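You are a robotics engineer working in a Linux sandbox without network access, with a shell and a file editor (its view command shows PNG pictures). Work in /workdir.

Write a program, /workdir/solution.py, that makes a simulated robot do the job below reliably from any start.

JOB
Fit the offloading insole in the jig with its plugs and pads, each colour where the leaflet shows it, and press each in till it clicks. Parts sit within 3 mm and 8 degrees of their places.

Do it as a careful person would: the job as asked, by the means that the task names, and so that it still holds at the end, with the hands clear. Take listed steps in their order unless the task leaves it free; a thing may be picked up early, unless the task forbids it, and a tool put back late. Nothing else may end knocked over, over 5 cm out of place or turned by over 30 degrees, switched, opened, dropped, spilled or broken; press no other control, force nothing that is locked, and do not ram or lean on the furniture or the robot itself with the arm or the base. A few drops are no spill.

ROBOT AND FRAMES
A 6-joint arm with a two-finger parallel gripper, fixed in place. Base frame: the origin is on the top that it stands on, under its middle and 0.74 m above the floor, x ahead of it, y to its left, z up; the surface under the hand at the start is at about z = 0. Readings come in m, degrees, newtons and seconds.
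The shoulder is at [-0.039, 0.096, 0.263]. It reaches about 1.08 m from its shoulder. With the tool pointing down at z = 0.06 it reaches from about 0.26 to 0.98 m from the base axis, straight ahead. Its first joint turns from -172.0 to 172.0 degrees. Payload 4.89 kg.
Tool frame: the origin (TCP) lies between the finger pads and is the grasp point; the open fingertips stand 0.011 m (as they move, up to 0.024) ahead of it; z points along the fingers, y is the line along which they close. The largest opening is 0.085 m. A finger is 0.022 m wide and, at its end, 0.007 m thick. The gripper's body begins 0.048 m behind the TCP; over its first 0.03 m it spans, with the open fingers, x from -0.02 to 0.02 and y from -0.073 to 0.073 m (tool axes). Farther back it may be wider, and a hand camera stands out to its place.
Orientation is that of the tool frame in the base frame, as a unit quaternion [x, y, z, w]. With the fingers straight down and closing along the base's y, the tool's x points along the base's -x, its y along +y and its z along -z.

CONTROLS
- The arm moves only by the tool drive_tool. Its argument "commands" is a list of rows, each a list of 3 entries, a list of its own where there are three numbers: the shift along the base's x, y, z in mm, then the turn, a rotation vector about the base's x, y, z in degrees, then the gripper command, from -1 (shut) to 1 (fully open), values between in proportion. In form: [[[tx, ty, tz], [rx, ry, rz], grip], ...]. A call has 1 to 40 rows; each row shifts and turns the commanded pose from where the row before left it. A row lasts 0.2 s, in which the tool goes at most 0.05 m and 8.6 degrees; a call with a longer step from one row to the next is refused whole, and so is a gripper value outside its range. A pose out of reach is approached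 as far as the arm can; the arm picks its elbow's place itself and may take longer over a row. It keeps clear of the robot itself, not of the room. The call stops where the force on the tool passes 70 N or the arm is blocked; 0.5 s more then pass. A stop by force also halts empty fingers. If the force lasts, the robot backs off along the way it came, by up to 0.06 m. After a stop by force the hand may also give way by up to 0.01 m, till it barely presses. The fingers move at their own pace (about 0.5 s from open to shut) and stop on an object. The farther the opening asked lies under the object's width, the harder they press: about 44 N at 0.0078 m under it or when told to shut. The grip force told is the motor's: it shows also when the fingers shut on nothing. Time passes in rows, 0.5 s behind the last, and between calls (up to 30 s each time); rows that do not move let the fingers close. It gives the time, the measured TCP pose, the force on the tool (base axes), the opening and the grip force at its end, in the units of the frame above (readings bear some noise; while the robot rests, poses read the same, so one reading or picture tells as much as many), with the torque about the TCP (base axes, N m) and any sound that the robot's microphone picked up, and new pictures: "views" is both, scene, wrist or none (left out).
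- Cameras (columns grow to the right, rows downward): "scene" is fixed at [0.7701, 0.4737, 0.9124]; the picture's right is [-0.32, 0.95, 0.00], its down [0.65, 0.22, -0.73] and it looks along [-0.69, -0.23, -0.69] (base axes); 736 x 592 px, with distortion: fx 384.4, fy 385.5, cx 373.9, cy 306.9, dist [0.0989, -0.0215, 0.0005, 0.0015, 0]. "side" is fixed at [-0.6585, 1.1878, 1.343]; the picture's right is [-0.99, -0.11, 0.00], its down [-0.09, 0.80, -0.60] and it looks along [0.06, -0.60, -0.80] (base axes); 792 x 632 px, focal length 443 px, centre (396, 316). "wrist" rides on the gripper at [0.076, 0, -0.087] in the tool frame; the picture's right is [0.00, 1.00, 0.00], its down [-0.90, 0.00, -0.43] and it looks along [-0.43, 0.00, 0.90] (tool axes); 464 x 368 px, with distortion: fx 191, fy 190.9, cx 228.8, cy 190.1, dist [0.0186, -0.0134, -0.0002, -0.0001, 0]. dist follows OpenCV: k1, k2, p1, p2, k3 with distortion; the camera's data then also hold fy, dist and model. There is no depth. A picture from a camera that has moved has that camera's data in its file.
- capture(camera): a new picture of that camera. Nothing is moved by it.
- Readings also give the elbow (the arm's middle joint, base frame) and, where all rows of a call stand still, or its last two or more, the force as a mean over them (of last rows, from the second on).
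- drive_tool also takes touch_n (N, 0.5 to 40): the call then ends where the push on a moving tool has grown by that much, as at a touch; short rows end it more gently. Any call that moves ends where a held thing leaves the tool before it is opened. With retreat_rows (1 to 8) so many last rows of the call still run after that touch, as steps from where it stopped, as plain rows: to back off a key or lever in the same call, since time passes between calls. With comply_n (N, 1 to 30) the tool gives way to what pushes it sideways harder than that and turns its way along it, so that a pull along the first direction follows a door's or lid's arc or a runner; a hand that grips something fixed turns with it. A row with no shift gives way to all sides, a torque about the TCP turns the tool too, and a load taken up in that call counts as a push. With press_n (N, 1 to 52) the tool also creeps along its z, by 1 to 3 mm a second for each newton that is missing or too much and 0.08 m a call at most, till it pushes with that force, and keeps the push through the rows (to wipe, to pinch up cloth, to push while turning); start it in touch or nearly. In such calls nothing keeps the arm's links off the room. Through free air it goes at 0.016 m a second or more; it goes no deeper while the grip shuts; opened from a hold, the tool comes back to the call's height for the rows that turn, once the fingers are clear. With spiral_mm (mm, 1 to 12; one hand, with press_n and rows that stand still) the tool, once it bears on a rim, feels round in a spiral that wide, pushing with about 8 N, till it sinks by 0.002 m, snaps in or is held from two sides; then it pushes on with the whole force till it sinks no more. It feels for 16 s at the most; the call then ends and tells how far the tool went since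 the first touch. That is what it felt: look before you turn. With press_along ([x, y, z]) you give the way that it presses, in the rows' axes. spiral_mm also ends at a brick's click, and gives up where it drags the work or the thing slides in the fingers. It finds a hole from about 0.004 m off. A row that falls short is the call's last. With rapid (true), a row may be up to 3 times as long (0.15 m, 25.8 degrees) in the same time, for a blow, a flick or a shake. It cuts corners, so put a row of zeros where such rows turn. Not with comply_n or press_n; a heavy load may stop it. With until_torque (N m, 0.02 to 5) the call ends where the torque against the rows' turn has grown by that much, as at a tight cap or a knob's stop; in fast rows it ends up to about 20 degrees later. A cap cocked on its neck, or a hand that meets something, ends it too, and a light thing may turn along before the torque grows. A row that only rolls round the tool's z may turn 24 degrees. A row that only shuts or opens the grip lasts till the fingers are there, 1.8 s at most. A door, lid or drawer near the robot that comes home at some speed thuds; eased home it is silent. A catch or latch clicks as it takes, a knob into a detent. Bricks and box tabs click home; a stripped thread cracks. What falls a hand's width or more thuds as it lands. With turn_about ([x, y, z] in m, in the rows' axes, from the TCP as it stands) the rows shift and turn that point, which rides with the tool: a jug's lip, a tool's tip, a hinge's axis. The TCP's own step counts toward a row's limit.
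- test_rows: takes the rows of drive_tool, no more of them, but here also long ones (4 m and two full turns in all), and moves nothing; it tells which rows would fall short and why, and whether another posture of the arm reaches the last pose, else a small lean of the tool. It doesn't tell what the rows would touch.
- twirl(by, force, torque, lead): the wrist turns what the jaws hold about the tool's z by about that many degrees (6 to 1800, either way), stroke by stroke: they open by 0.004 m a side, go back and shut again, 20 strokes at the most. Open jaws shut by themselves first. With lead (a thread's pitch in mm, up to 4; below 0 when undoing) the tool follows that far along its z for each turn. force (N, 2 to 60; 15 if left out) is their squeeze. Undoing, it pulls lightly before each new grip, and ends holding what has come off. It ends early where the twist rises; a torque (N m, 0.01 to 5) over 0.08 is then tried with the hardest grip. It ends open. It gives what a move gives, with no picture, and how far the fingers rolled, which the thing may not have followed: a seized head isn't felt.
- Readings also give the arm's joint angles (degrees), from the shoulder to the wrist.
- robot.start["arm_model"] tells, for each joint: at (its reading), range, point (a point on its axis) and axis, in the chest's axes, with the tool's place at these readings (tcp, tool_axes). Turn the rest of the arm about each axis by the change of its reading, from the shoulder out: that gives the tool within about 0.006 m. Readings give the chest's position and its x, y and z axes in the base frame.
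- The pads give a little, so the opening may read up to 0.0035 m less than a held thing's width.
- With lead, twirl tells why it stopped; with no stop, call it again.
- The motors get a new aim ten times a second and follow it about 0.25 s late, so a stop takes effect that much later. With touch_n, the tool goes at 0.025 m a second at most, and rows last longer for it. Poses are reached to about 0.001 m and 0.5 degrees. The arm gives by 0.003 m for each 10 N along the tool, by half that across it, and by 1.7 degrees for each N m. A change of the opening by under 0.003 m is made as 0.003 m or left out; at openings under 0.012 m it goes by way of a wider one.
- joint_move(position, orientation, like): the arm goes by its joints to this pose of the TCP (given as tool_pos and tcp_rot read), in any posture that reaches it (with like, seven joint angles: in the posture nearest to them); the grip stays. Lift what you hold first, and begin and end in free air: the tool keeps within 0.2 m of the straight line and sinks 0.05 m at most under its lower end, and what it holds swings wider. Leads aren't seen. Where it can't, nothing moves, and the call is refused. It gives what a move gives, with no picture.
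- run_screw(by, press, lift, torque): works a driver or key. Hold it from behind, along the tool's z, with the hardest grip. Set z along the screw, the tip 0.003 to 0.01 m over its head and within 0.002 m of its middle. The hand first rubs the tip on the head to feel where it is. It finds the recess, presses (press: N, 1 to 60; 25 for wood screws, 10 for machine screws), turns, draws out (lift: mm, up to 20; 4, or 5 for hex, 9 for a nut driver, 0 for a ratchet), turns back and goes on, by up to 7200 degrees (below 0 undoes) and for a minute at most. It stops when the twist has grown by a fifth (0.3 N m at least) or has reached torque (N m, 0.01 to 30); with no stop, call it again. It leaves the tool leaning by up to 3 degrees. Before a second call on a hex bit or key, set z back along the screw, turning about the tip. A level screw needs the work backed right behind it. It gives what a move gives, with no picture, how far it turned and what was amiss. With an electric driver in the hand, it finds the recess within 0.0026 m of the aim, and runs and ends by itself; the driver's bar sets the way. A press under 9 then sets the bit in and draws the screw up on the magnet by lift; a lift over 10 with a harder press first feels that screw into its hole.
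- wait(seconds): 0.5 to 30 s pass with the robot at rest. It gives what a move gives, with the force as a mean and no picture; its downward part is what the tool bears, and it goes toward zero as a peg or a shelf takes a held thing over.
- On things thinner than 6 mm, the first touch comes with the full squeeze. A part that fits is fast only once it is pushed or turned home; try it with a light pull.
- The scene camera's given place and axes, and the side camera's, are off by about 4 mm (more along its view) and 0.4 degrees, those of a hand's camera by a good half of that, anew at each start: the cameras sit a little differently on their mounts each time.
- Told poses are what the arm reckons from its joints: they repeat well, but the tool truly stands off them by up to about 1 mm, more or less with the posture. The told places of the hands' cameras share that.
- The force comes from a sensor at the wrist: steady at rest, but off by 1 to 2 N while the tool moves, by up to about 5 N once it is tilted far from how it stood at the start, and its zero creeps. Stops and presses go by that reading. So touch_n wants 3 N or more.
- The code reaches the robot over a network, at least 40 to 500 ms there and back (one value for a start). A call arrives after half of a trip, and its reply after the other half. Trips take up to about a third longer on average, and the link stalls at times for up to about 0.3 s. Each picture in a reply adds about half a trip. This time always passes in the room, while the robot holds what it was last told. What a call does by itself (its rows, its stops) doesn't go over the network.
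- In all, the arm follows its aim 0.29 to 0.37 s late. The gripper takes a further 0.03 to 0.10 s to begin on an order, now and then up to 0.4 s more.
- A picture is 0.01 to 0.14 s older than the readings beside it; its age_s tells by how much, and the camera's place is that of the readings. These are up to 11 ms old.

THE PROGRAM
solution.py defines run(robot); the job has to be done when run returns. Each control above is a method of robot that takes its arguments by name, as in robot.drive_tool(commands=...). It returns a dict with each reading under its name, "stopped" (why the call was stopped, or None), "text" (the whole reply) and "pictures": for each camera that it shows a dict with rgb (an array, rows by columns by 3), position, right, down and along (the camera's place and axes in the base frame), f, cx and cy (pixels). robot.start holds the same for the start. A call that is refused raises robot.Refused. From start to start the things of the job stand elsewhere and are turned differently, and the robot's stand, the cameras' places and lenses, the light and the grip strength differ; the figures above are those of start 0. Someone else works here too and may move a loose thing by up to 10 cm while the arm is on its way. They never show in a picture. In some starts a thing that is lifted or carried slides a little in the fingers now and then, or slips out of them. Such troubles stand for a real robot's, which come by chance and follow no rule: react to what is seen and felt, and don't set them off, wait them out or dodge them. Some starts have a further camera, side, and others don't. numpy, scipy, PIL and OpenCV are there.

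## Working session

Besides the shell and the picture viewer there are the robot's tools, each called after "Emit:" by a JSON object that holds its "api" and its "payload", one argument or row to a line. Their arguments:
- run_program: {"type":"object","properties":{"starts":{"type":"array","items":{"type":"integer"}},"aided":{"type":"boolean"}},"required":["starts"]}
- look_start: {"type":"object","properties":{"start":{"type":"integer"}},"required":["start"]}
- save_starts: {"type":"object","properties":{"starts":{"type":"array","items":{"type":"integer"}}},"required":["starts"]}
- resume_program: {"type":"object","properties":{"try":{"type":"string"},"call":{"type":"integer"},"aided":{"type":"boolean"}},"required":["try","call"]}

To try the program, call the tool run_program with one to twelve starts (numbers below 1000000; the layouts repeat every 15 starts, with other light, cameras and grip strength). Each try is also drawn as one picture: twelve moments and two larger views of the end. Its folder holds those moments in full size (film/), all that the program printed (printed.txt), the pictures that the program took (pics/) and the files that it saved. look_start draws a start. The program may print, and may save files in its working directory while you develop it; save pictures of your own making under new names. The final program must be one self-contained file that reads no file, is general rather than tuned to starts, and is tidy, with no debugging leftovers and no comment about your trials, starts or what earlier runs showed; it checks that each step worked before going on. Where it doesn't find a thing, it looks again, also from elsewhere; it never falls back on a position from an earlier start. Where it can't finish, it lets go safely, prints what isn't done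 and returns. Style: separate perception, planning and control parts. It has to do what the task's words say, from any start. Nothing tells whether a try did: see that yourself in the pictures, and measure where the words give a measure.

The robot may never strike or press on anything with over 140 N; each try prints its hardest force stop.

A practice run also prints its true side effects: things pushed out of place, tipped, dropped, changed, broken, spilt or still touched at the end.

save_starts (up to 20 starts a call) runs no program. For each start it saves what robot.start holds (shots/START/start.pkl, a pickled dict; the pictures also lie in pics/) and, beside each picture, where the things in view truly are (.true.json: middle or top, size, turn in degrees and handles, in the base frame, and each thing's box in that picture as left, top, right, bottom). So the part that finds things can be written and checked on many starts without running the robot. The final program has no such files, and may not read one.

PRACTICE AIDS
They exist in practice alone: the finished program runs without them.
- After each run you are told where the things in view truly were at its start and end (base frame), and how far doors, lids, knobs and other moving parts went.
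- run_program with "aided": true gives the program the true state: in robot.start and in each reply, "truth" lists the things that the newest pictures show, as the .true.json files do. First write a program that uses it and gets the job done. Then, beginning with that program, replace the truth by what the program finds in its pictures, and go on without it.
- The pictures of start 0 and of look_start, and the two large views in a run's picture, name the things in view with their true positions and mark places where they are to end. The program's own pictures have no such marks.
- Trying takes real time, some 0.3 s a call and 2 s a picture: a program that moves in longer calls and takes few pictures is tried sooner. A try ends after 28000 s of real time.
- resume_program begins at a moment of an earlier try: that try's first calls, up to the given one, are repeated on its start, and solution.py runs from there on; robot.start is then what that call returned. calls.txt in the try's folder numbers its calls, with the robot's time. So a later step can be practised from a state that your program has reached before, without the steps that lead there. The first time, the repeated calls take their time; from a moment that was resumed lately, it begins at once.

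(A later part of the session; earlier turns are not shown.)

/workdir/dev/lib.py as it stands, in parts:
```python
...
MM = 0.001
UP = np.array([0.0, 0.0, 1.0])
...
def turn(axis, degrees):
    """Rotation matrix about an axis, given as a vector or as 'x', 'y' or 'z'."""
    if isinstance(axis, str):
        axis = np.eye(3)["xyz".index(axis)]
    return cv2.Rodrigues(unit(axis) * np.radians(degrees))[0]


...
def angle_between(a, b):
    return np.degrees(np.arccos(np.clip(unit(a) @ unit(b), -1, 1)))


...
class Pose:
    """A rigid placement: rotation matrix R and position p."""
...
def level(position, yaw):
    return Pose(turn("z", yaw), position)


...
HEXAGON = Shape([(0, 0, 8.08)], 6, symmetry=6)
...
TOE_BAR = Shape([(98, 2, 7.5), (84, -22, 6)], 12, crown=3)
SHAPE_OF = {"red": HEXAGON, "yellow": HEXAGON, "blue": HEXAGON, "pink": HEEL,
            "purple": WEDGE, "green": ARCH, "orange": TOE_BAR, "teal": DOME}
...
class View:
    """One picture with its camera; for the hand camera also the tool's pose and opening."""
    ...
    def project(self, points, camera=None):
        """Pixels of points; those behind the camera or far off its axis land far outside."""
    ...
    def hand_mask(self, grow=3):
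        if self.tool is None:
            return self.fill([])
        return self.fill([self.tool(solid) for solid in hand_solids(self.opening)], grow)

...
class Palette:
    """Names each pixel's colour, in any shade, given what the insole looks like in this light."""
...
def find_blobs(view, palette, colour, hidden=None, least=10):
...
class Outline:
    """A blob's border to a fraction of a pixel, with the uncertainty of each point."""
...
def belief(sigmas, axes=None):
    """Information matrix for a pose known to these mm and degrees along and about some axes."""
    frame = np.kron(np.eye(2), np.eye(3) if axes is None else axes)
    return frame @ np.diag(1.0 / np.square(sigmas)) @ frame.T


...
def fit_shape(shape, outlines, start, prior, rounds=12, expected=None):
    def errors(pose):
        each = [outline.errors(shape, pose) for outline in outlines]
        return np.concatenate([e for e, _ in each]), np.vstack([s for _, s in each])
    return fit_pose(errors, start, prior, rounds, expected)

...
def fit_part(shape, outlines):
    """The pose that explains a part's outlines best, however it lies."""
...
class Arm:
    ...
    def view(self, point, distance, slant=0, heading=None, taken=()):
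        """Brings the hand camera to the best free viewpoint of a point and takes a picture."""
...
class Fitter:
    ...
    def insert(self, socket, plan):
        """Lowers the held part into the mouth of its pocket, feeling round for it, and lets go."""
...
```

View /workdir/pics/v.png

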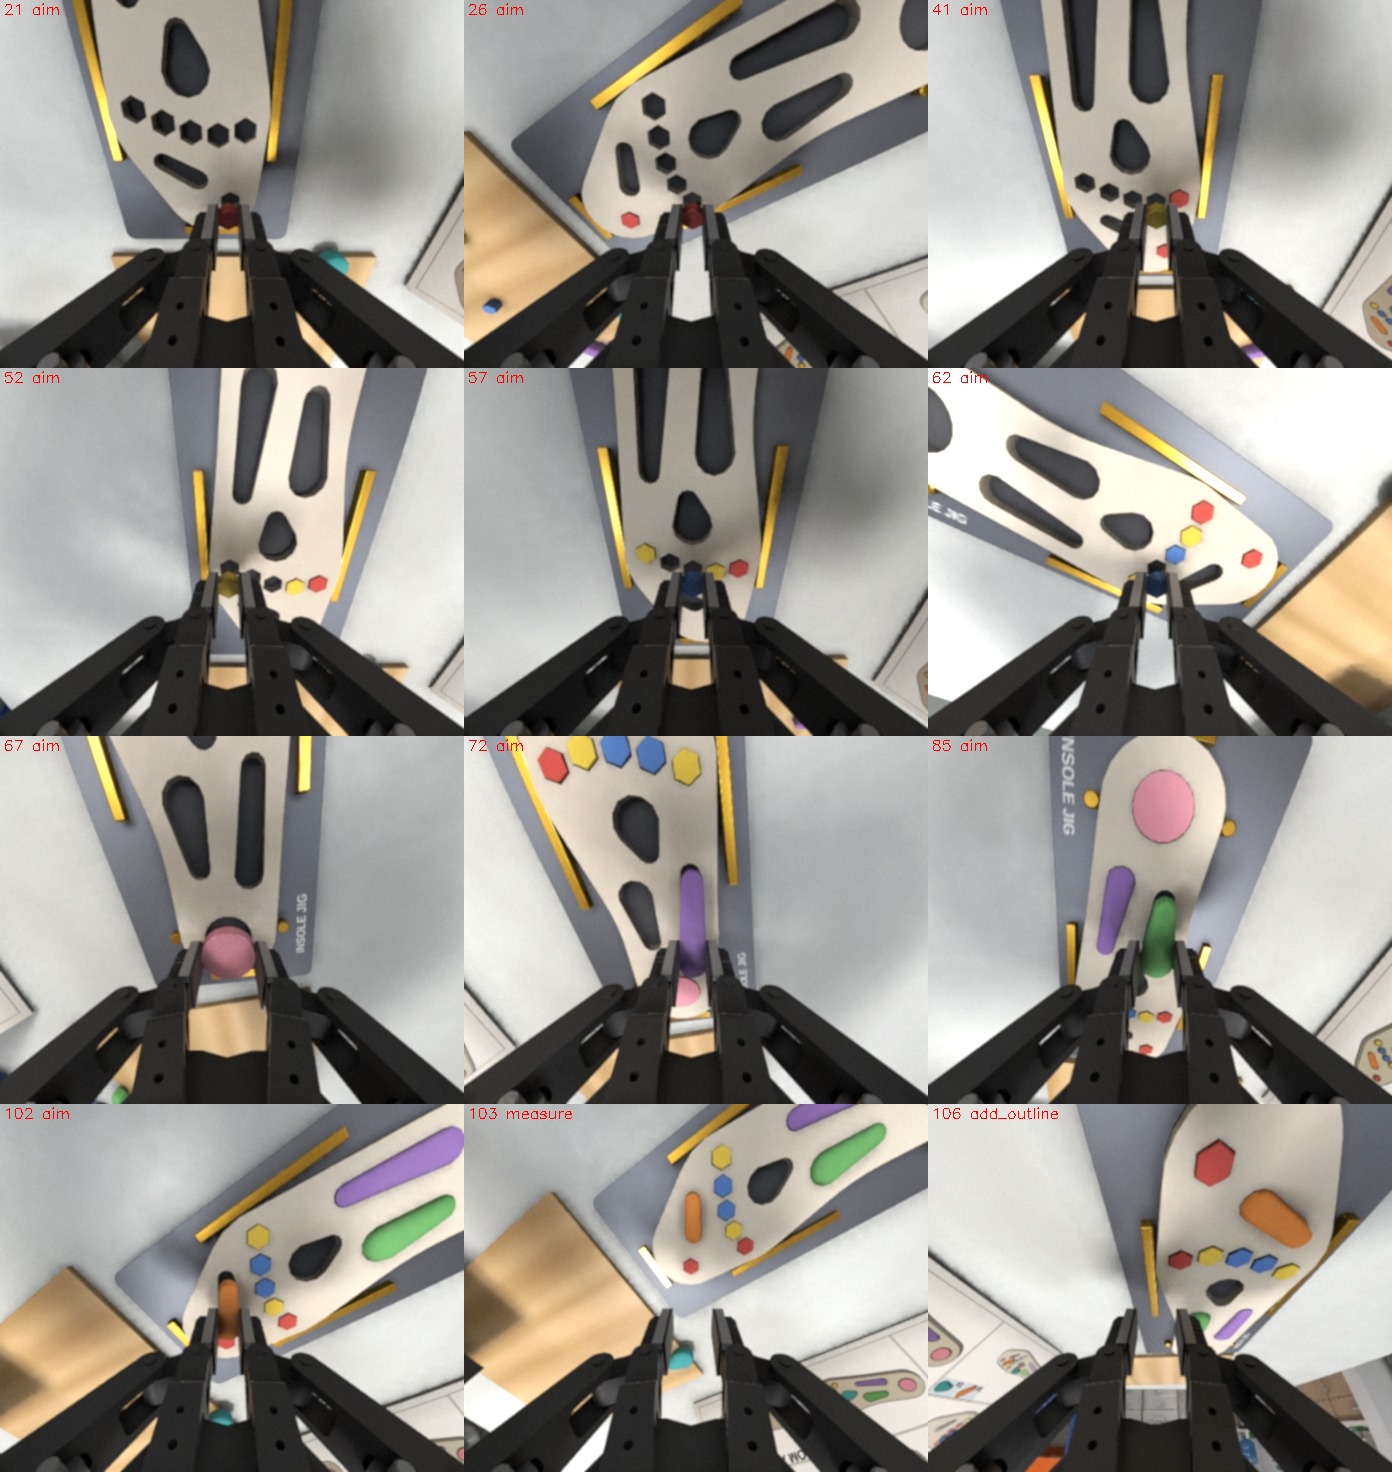

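```bash
cd /workdir && cat > solution.py <<'E'
import numpy as np
def run(robot):
    g=2*(robot.start['gripper_width']-.004)/.085-1
    p0=np.array(robot.start['tool_pos']); print(p0, robot.start['force'], robot.start['gripper_width'])
    def d(s,**k):
        r=robot.drive_tool(commands=[[x,[0,0,0],g] for x in s],**k)
        print(s[0],len(s),np.round((np.array(r['tool_pos'])-p0)*1000,1),r['tcp_rot'],r['force'],r['ft_torque'],r['stopped'],[l for l in r['text'].splitlines() if 'heard' in l])
    d([[0,0,-1],[0,0,-1],[0,0,0],[0,0,0]])
    for i in range(9): d([[0,0,-.8],[0,0,0],[0,0,0]])
    d([[0,0,5],[0,0,5]],views='wrist')
E
```

```text
(no output)
```

Emit:
{"api": "resume_program", "payload": {
  "try": "runs/007_start4",
  "call": 193
}}

```text
start 4: the program ran to its end; ended at 433 s after 11 calls; force stops 0; side effects: io hex1 is still touched; picture: runs/008_start4/film.png
truly, at the start (base frame, m): heel plug middle [0.871, -0.283, 0.013], turned 150.0 degrees; arch pad middle [0.835, -0.409, 0.015], turned -19.0 degrees; side wedge middle [0.184, -0.39, 0.014], turned 119.0 degrees; forefoot dome middle [0.284, -0.346, 0.015], turned -6.0 degrees; toe bar middle [0.934, -0.169, 0.014], turned -28.0 degrees; soft plug middle [0.063, -0.263, 0.013], turned 180.0 degrees; medium plug middle [0.946, -0.372, 0.013], turned -18.0 degrees; firm plug middle [0.143, -0.265, 0.013], turned 49.0 degrees; firm plug middle [0.726, -0.208, 0.013], turned -160.0 degrees; medium plug middle [0.198, -0.185, 0.013], turned 160.0 degrees; soft plug middle [0.873, -0.232, 0.013], turned 113.0 degrees; insole leaflet middle [0.452, -0.542, 0.133], turned 179.0 degrees; offloading insole middle [0.48, -0.221, 0.017], turned -180.0 degrees; insole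 jig middle [0.48, -0.225, 0.01], turned -180.0 degrees; insole right board middle [0.158, -0.26, 0.004], turned -180.0 degrees
truly, at the end (base frame, m): heel plug middle [0.871, -0.283, 0.013], turned 150.0 degrees; arch pad middle [0.835, -0.409, 0.015], turned -19.0 degrees; side wedge middle [0.184, -0.39, 0.014], turned 119.0 degrees; forefoot dome middle [0.284, -0.346, 0.015], turned -6.0 degrees; toe bar middle [0.934, -0.169, 0.014], turned -28.0 degrees; medium plug middle [0.43, -0.186, 0.031], turned -60.0 degrees; firm plug middle [0.143, -0.265, 0.013], turned 49.0 degrees; firm plug middle [0.726, -0.208, 0.013], turned -160.0 degrees; medium plug middle [0.414, -0.239, 0.019], turned -180.0 degrees; soft plug middle [0.417, -0.257, 0.019], turned 120.0 degrees; offloading insole middle [0.48, -0.221, 0.017], turned 180.0 degrees; insole jig middle [0.48, -0.225, 0.01], turned -180.0 degrees; insole right board middle [0.158, -0.26, 0.004], turned -180.0 degrees; insole leaflet middle [0.452, -0.542, 0.133], turned 179.0 degrees; insole left board middle [0.812, -0.27, 0.004], turned -175.0 degrees
[ 0.4305 -0.1857  0.0541] [0.8, 0.8, 0.2] 0.014
[0, 0, -1] 4 [-0.1 -0.2 -2.2] [1.0, -0.001, 0.002, 0.0] [0.4, 0.9, 0.5] [-0.13, 0.08, -0.01] None []
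[0, 0, -0.8] 3 [-0.1 -0.2 -2.1] [1.0, -0.001, 0.002, 0.0] [0.5, 0.8, 0.4] [-0.11, 0.08, -0.01] None []
[0, 0, -0.8] 3 [ 0.2 -0.2 -3. ] [1.0, -0.005, 0.002, 0.0] [0.6, 0.7, 0.6] [-0.12, 0.08, -0.02] None []
[0, 0, -0.8] 3 [-0.1 -0.3 -4. ] [1.0, -0.005, 0.002, 0.0] [0.6, 0.8, 1.1] [-0.12, 0.09, -0.01] None []
[0, 0, -0.8] 3 [-0.2 -0.3 -5. ] [1.0, -0.005, 0.002, -0.001] [0.9, 0.9, 0.5] [-0.14, 0.14, -0.01] None []
[0, 0, -0.8] 3 [ 0.1 -0.2 -6. ] [1.0, -0.005, 0.002, -0.001] [0.6, 1.3, 0.7] [-0.2, 0.1, -0.01] None []
[0, 0, -0.8] 3 [ 0.1 -0.2 -6. ] [1.0, -0.005, 0.002, 0.0] [0.5, 1.2, 0.9] [-0.18, 0.07, -0.01] None []
[0, 0, -0.8] 3 [ 0.  -0.2 -7. ] [1.0, -0.005, 0.002, -0.001] [0.6, 1.1, 0.7] [-0.18, 0.09, -0.02] None []
[0, 0, -0.8] 3 [ 0.  -0.3 -7.2] [1.0, -0.005, 0.002, 0.0] [0.5, 1.2, 2.8] [-0.14, 0.11, -0.03] None []
[0, 0, -0.8] 3 [ 0.1 -0.3 -7.2] [1.0, -0.005, 0.002, -0.001] [-0.3, 1.8, 6.3] [-0.12, 0.13, -0.02] None []
[0, 0, 5] 2 [-0.1  0.   0.9] [1.0, -0.005, 0.002, -0.001] [0.9, 1.0, 0.0] [-0.17, 0.13, -0.02] None []
```

```bash
cd /workdir
cat > dev/rl.py <<'E'
"""replay helpers"""
import sys,pickle; sys.path.insert(0,'/workdir/dev')
from lib import *
np.set_printoptions(precision=2, suppress=True, linewidth=200)
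def load(run):
    log=pickle.load(open(f'/workdir/runs/{run}/log.pkl','rb'))
    views=[]
    for l in log:
        v=View(l['pic']); v.tool=Pose(l['R'],l['p']); v.opening=l['w']; v.camera=Pose(*l['cam']); views.append(v)
    m=log[0]['meta']
    return log,views,Palette(m['white']),Pose(*m['insole'])
def outlines_of(views,pal,colour,near):
    out=[]
    for v in views:
        px=v.project(np.array(near))
        bl=[b for b in find_blobs(v,pal,colour,v.hand_mask(),20)]
        b=min(bl,key=lambda b:np.linalg.norm(b.pixel-px))
        out.append(Outline(b,v.hand_mask()))
    return out
def draw(outlines,shape,poses,r=40,sc=5,out='/workdir/pics/v.png',cols=4):
    ims=[]
    for o in outlines:
        v=o.view; c=np.round(o.blob.pixel)
        im=cv2.getRectSubPix(np.ascontiguousarray(v.rgb[...,::-1].astype(np.uint8)),(2*r+1,2*r+1),tuple(map(float,c)))
        im=cv2.resize(im,None,fx=sc,fy=sc,interpolation=cv2.INTER_CUBIC)
        f=lambda p:((p-c+r+.5)*sc-.5)
        for pose,col in zip(poses,[(255,0,0),(0,160,0),(255,0,255)]):
            h=cv2.convexHull(np.float32(f(v.project(pose(shape.points)))))
            cv2.polylines(im,[np.int32(h*16)],True,col,1,cv2.LINE_AA,4)
        for p,s in zip(f(o.points),o.sigma): cv2.circle(im,tuple(np.int32(p*16)),20,(0,0,0) if s<.3 else (255,255,255),-1,cv2.LINE_AA,4)
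        ims.append(im)
    while len(ims)%cols: ims.append(ims[0]*0)
    im=np.vstack([np.hstack(ims[i:i+cols]) for i in range(0,len(ims),cols)])
    if out: cv2.imwrite(out,im)
    return im
E
cat > dev/t1.py <<'E'
from rl import *
log,V,pal,ins=load('007_start4')
o=outlines_of(V[86:90],pal,'orange',[.934,-.169,.014])
f=fit_part(TOE_BAR,o); print(f.pose.tilt,f.misfit)
g=fit_shape(TOE_BAR,o,level([.934,-.169,.008],-28),belief([30,30,30,60,60,60]),20); print(g.pose.tilt,g.pose.p,g.pose.yaw,g.misfit)
a=draw(o,TOE_BAR,[f.pose,g.pose],r=42,sc=4)
o=outlines_of(V[27:31],pal,'yellow',[.198,-.185,.014])
f=fit_part(HEXAGON,o); print(f.pose.tilt,f.misfit,f.pose.yaw)
b=draw(o,HEXAGON,[f.pose],r=42,sc=4)
o=outlines_of(V[46:50],pal,'yellow',[.730,-.281,.014])
f=fit_part(HEXAGON,o); print(f.pose.tilt,f.misfit,f.pose.yaw)
c=draw(o,HEXAGON,[f.pose],r=42,sc=4)
cv2.imwrite('pics/v.png',np.vstack([a,b,c]))
E
python dev/t1.py
```

```text
179.82331951526336 1.1487036744053403
0.23777701414036415 [ 0.93 -0.17  0.01] -28.14178009011091 1.1595200850433631
0.0 1.8395633677686818 48.209382583392824
0.0 1.5380275703993036 100.62934196851566
```

View /workdir/pics/v.png

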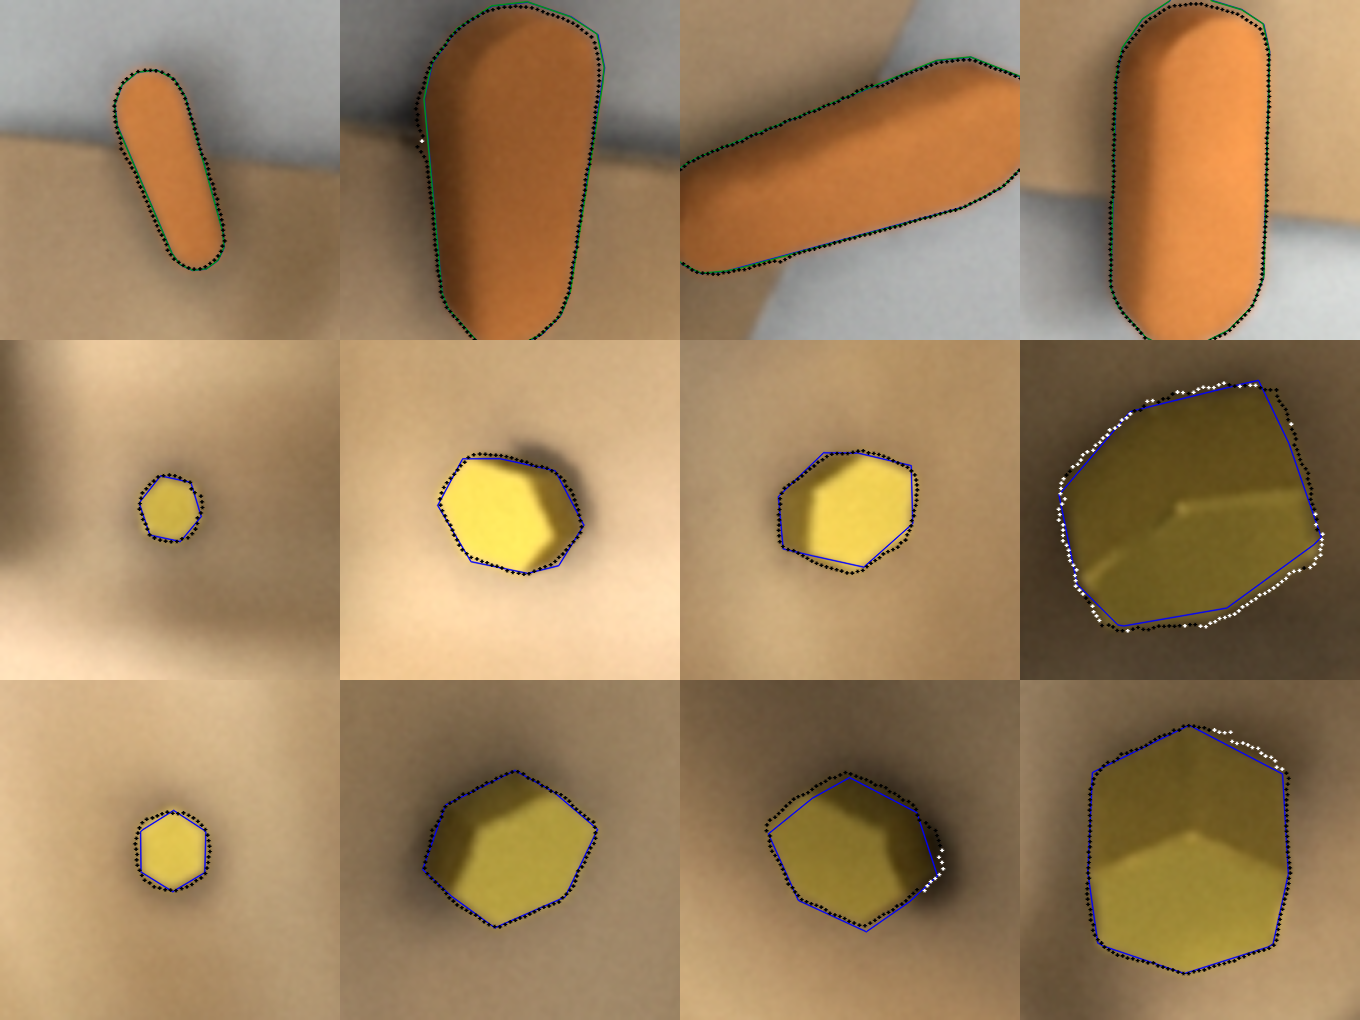

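```bash
cd /workdir && cat > dev/t2.py <<'E'
from rl import *
log,V,pal,ins=load('007_start4')
def pv(shape,o,pose):
    return np.array([fit_shape(shape,[x],pose,belief([.5,.5,.5,.1,.1,.1]),5).misfit for x in o])
free=belief([30,30,30,60,60,60])
def flip(shape,pose):
    axis=np.r_[np.linalg.eigh(np.cov(shape.outline.T))[1][:,1],0]
    c=shape.centroid+shape.centre
    R=pose.R@turn(axis,180)
    return Pose(R,pose(c)-R@c)
for a,colour,near in [(86,'orange',[.934,-.169,.014]),(90,'orange',[.792,-.183,.014]),(94,'orange',[.792,-.183,.014]),(98,'orange',[.729,-.177,.014]),(68,'purple',[.185,-.388,.014]),(73,'green',[.833,-.408,.012]),(81,'green',[.73,-.332,.014]),(27,'yellow',[.198,-.185,.014]),(46,'yellow',[.73,-.281,.014]),(103,'orange',[.389,-.211,.024])]:
    sh=SHAPE_OF[colour]
    o=outlines_of(V[a:a+4],pal,colour,near)
    f=fit_part(sh,o); g=fit_shape(sh,o,flip(sh,f.pose),free,20)
    print(a,colour,'slants',[round(angle_between(np.array(near)-x.view.camera.p,-UP)) for x in o])
    for h in (f,g): print('   tilt %.0f low %.1f misfit %.2f'%(h.pose.tilt,h.pose(sh.points)[:,2].min()/MM,h.misfit),pv(sh,o,h.pose),'%.3f'%pv(sh,o,h.pose).mean())
E
python dev/t2.py
```

```text
86 orange slants [4, 36, 35, 35]
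   tilt 180 low 6.4 misfit 1.15 [1.09 0.67 0.49 0.58] 0.707
   tilt 0 low 8.2 misfit 1.16 [1.09 0.52 0.43 0.46] 0.625
90 orange slants [4, 36, 34, 35]
   tilt 94 low 7.4 misfit 1.78 [1.03 0.45 0.53 1.25] 0.816
   tilt 88 low 7.5 misfit 1.94 [1.37 1.33 1.53 1.72] 1.487
94 orange slants [4, 35, 37, 33]
   tilt 95 low 7.1 misfit 1.43 [0.79 0.41 1.41 0.69] 0.825
   tilt 89 low 7.4 misfit 2.25 [1.61 1.18 1.84 1.85] 1.621
98 orange slants [2, 35, 34, 44]
   tilt 0 low 7.9 misfit 1.38 [1.37 0.18 0.72 1.21] 0.871
   tilt 177 low 6.0 misfit 1.33 [0.9  0.5  0.45 1.59] 0.860
68 purple slants [4, 44, 34, 45]
   tilt 0 low 8.1 misfit 0.81 [0.69 0.67 0.59 0.76] 0.677
   tilt 179 low 6.5 misfit 1.21 [0.58 0.81 1.07 1.22] 0.917
73 green slants [5, 34, 34, 44]
   tilt 22 low 0.2 misfit 0.72 [0.3  0.38 0.49 0.47] 0.408
   tilt 158 low -1.3 misfit 2.02 [0.48 0.57 0.64 3.4 ] 1.271
81 green slants [4, 37, 34, 44]
   tilt 0 low 8.0 misfit 0.84 [0.19 0.28 0.22 0.78] 0.366
   tilt 179 low 3.0 misfit 1.60 [0.33 0.8  0.68 2.11] 0.980
27 yellow slants [4, 30, 30, 54]
   tilt 0 low 8.4 misfit 1.84 [1.31 1.23 1.65 1.56] 1.438
   tilt 170 low 8.1 misfit 1.55 [0.86 1.61 1.42 0.99] 1.219
46 yellow slants [4, 36, 35, 49]
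   tilt 0 low 8.1 misfit 1.54 [2.15 0.54 1.05 0.73] 1.119
   tilt 179 low 8.5 misfit 1.49 [2.13 0.54 1.04 0.72] 1.107
103 orange slants [4, 37, 35, 43]
   tilt 13 low 14.3 misfit 1.52 [0.48 0.71 1.82 2.03] 1.258
   tilt 167 low 14.3 misfit 1.66 [0.47 0.75 1.99 2.06] 1.315
```

```bash
cd /workdir && awk '$2>855 && $2<870' runs/007_start4/calls.txt | tr '\n' ';'; cat > solution.py <<'E'
import numpy as np
def run(robot):
    g=-1
    p0=np.array(robot.start['tool_pos']); print(p0, robot.start['force'], robot.start['gripper_width'])
    def d(s,**k):
        r=robot.drive_tool(commands=[[x,[0,0,0],g] for x in s],**k)
        print(s[0],len(s),np.round((np.array(r['tool_pos'])-p0)*1000,1),r['tcp_rot'],r['force'],r['ft_torque'],r['stopped'],[l for l in r['text'].splitlines() if 'heard' in l])
    for i in range(8): d([[0,0,-1.2],[0,0,0],[0,0,0]])
    d([[0,0,10],[0,0,10]],views='wrist')
E
```

```text
430 856.6 s drive_tool;431 856.7 s capture;432 857.9 s drive_tool;433 859.5 s drive_tool;434 860.4 s drive_tool;435 861.9 s drive_tool;436 863.6 s drive_tool;437 864.7 s drive_tool;438 866.0 s drive_tool;439 867.6 s drive_tool;440 868.8 s drive_tool;
```

Emit:
{"api": "resume_program", "payload": {
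  "try": "runs/007_start4",
  "call": 439
}}

```text
start 4: the program ran to its end; ended at 880 s after 9 calls; force stops 0; side effects: none; picture: runs/009_start4/film.png
truly, at the start (base frame, m): heel plug middle [0.871, -0.283, 0.013], turned 150.0 degrees; arch pad middle [0.835, -0.409, 0.015], turned -19.0 degrees; side wedge middle [0.184, -0.39, 0.014], turned 119.0 degrees; forefoot dome middle [0.284, -0.346, 0.015], turned -6.0 degrees; toe bar middle [0.934, -0.169, 0.014], turned -28.0 degrees; soft plug middle [0.063, -0.263, 0.013], turned 180.0 degrees; medium plug middle [0.946, -0.372, 0.013], turned -18.0 degrees; firm plug middle [0.143, -0.265, 0.013], turned 49.0 degrees; firm plug middle [0.726, -0.208, 0.013], turned -160.0 degrees; medium plug middle [0.198, -0.185, 0.013], turned 160.0 degrees; soft plug middle [0.873, -0.232, 0.013], turned 113.0 degrees; insole leaflet middle [0.452, -0.542, 0.133], turned 179.0 degrees; offloading insole middle [0.48, -0.221, 0.017], turned -180.0 degrees; insole jig middle [0.48, -0.225, 0.01], turned -180.0 degrees; insole right board middle [0.158, -0.26, 0.004], turned -180.0 degrees
truly, at the end (base frame, m): heel plug middle [0.588, -0.221, 0.019], turned 163.0 degrees; arch pad middle [0.835, -0.415, 0.008], turned -7.0 degrees; side wedge middle [0.516, -0.199, 0.022], turned -180.0 degrees; forefoot dome middle [0.284, -0.346, 0.015], turned -6.0 degrees; toe bar middle [0.388, -0.211, 0.022], turned 180.0 degrees; medium plug middle [0.43, -0.186, 0.019], turned -60.0 degrees; firm plug middle [0.416, -0.22, 0.019], turned 124.0 degrees; firm plug middle [0.422, -0.203, 0.019], turned -121.0 degrees; medium plug middle [0.414, -0.238, 0.019], turned -180.0 degrees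; soft plug middle [0.417, -0.256, 0.019], turned 120.0 degrees; offloading insole middle [0.48, -0.221, 0.017], turned 180.0 degrees; insole jig middle [0.48, -0.225, 0.01], turned -180.0 degrees; insole right board middle [0.158, -0.26, 0.004], turned -180.0 degrees; insole leaflet middle [0.452, -0.542, 0.133], turned 179.0 degrees; insole left board middle [0.812, -0.27, 0.004], turned -175.0 degrees
[ 0.3911 -0.21    0.0586] [0.7, 1.6, 0.9] 0.0
[0, 0, -1.2] 3 [ 0.  -0.3 -0.9] [0.875, 0.485, -0.008, -0.002] [1.5, 1.2, 0.9] [-0.19, 0.19, 0.01] None []
[0, 0, -1.2] 3 [ 0.  -0.2 -1.7] [0.875, 0.485, -0.008, -0.002] [1.5, 1.2, 0.4] [-0.2, 0.21, 0.01] None []
[0, 0, -1.2] 3 [ 0.2 -0.3 -3. ] [0.875, 0.485, -0.008, -0.002] [1.3, 1.0, 0.9] [-0.16, 0.18, 0.0] None []
[0, 0, -1.2] 3 [ 0.1 -0.4 -3.9] [0.875, 0.485, -0.008, -0.002] [1.7, 0.9, 0.8] [-0.16, 0.24, 0.0] None []
[0, 0, -1.2] 3 [ 0.  -0.2 -5.8] [0.875, 0.485, -0.008, -0.002] [1.1, 1.5, 0.8] [-0.21, 0.15, 0.01] None []
[0, 0, -1.2] 3 [ 0.  -0.3 -6.6] [0.875, 0.485, -0.008, -0.002] [1.3, 1.6, 1.0] [-0.23, 0.18, 0.01] None []
[0, 0, -1.2] 3 [ 0.1 -0.4 -6.7] [0.875, 0.485, -0.008, -0.002] [1.0, 2.0, 3.7] [-0.26, 0.17, 0.02] None []
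[0, 0, -1.2] 3 [ 0.3 -0.6 -6.8] [0.875, 0.485, -0.008, -0.002] [0.9, 1.9, 6.5] [-0.18, 0.18, 0.01] None []
[0, 0, 10] 2 [-0.3  0.3 11.4] [0.875, 0.485, -0.008, -0.002] [0.8, 1.7, 0.4] [-0.25, 0.1, -0.01] None []
```

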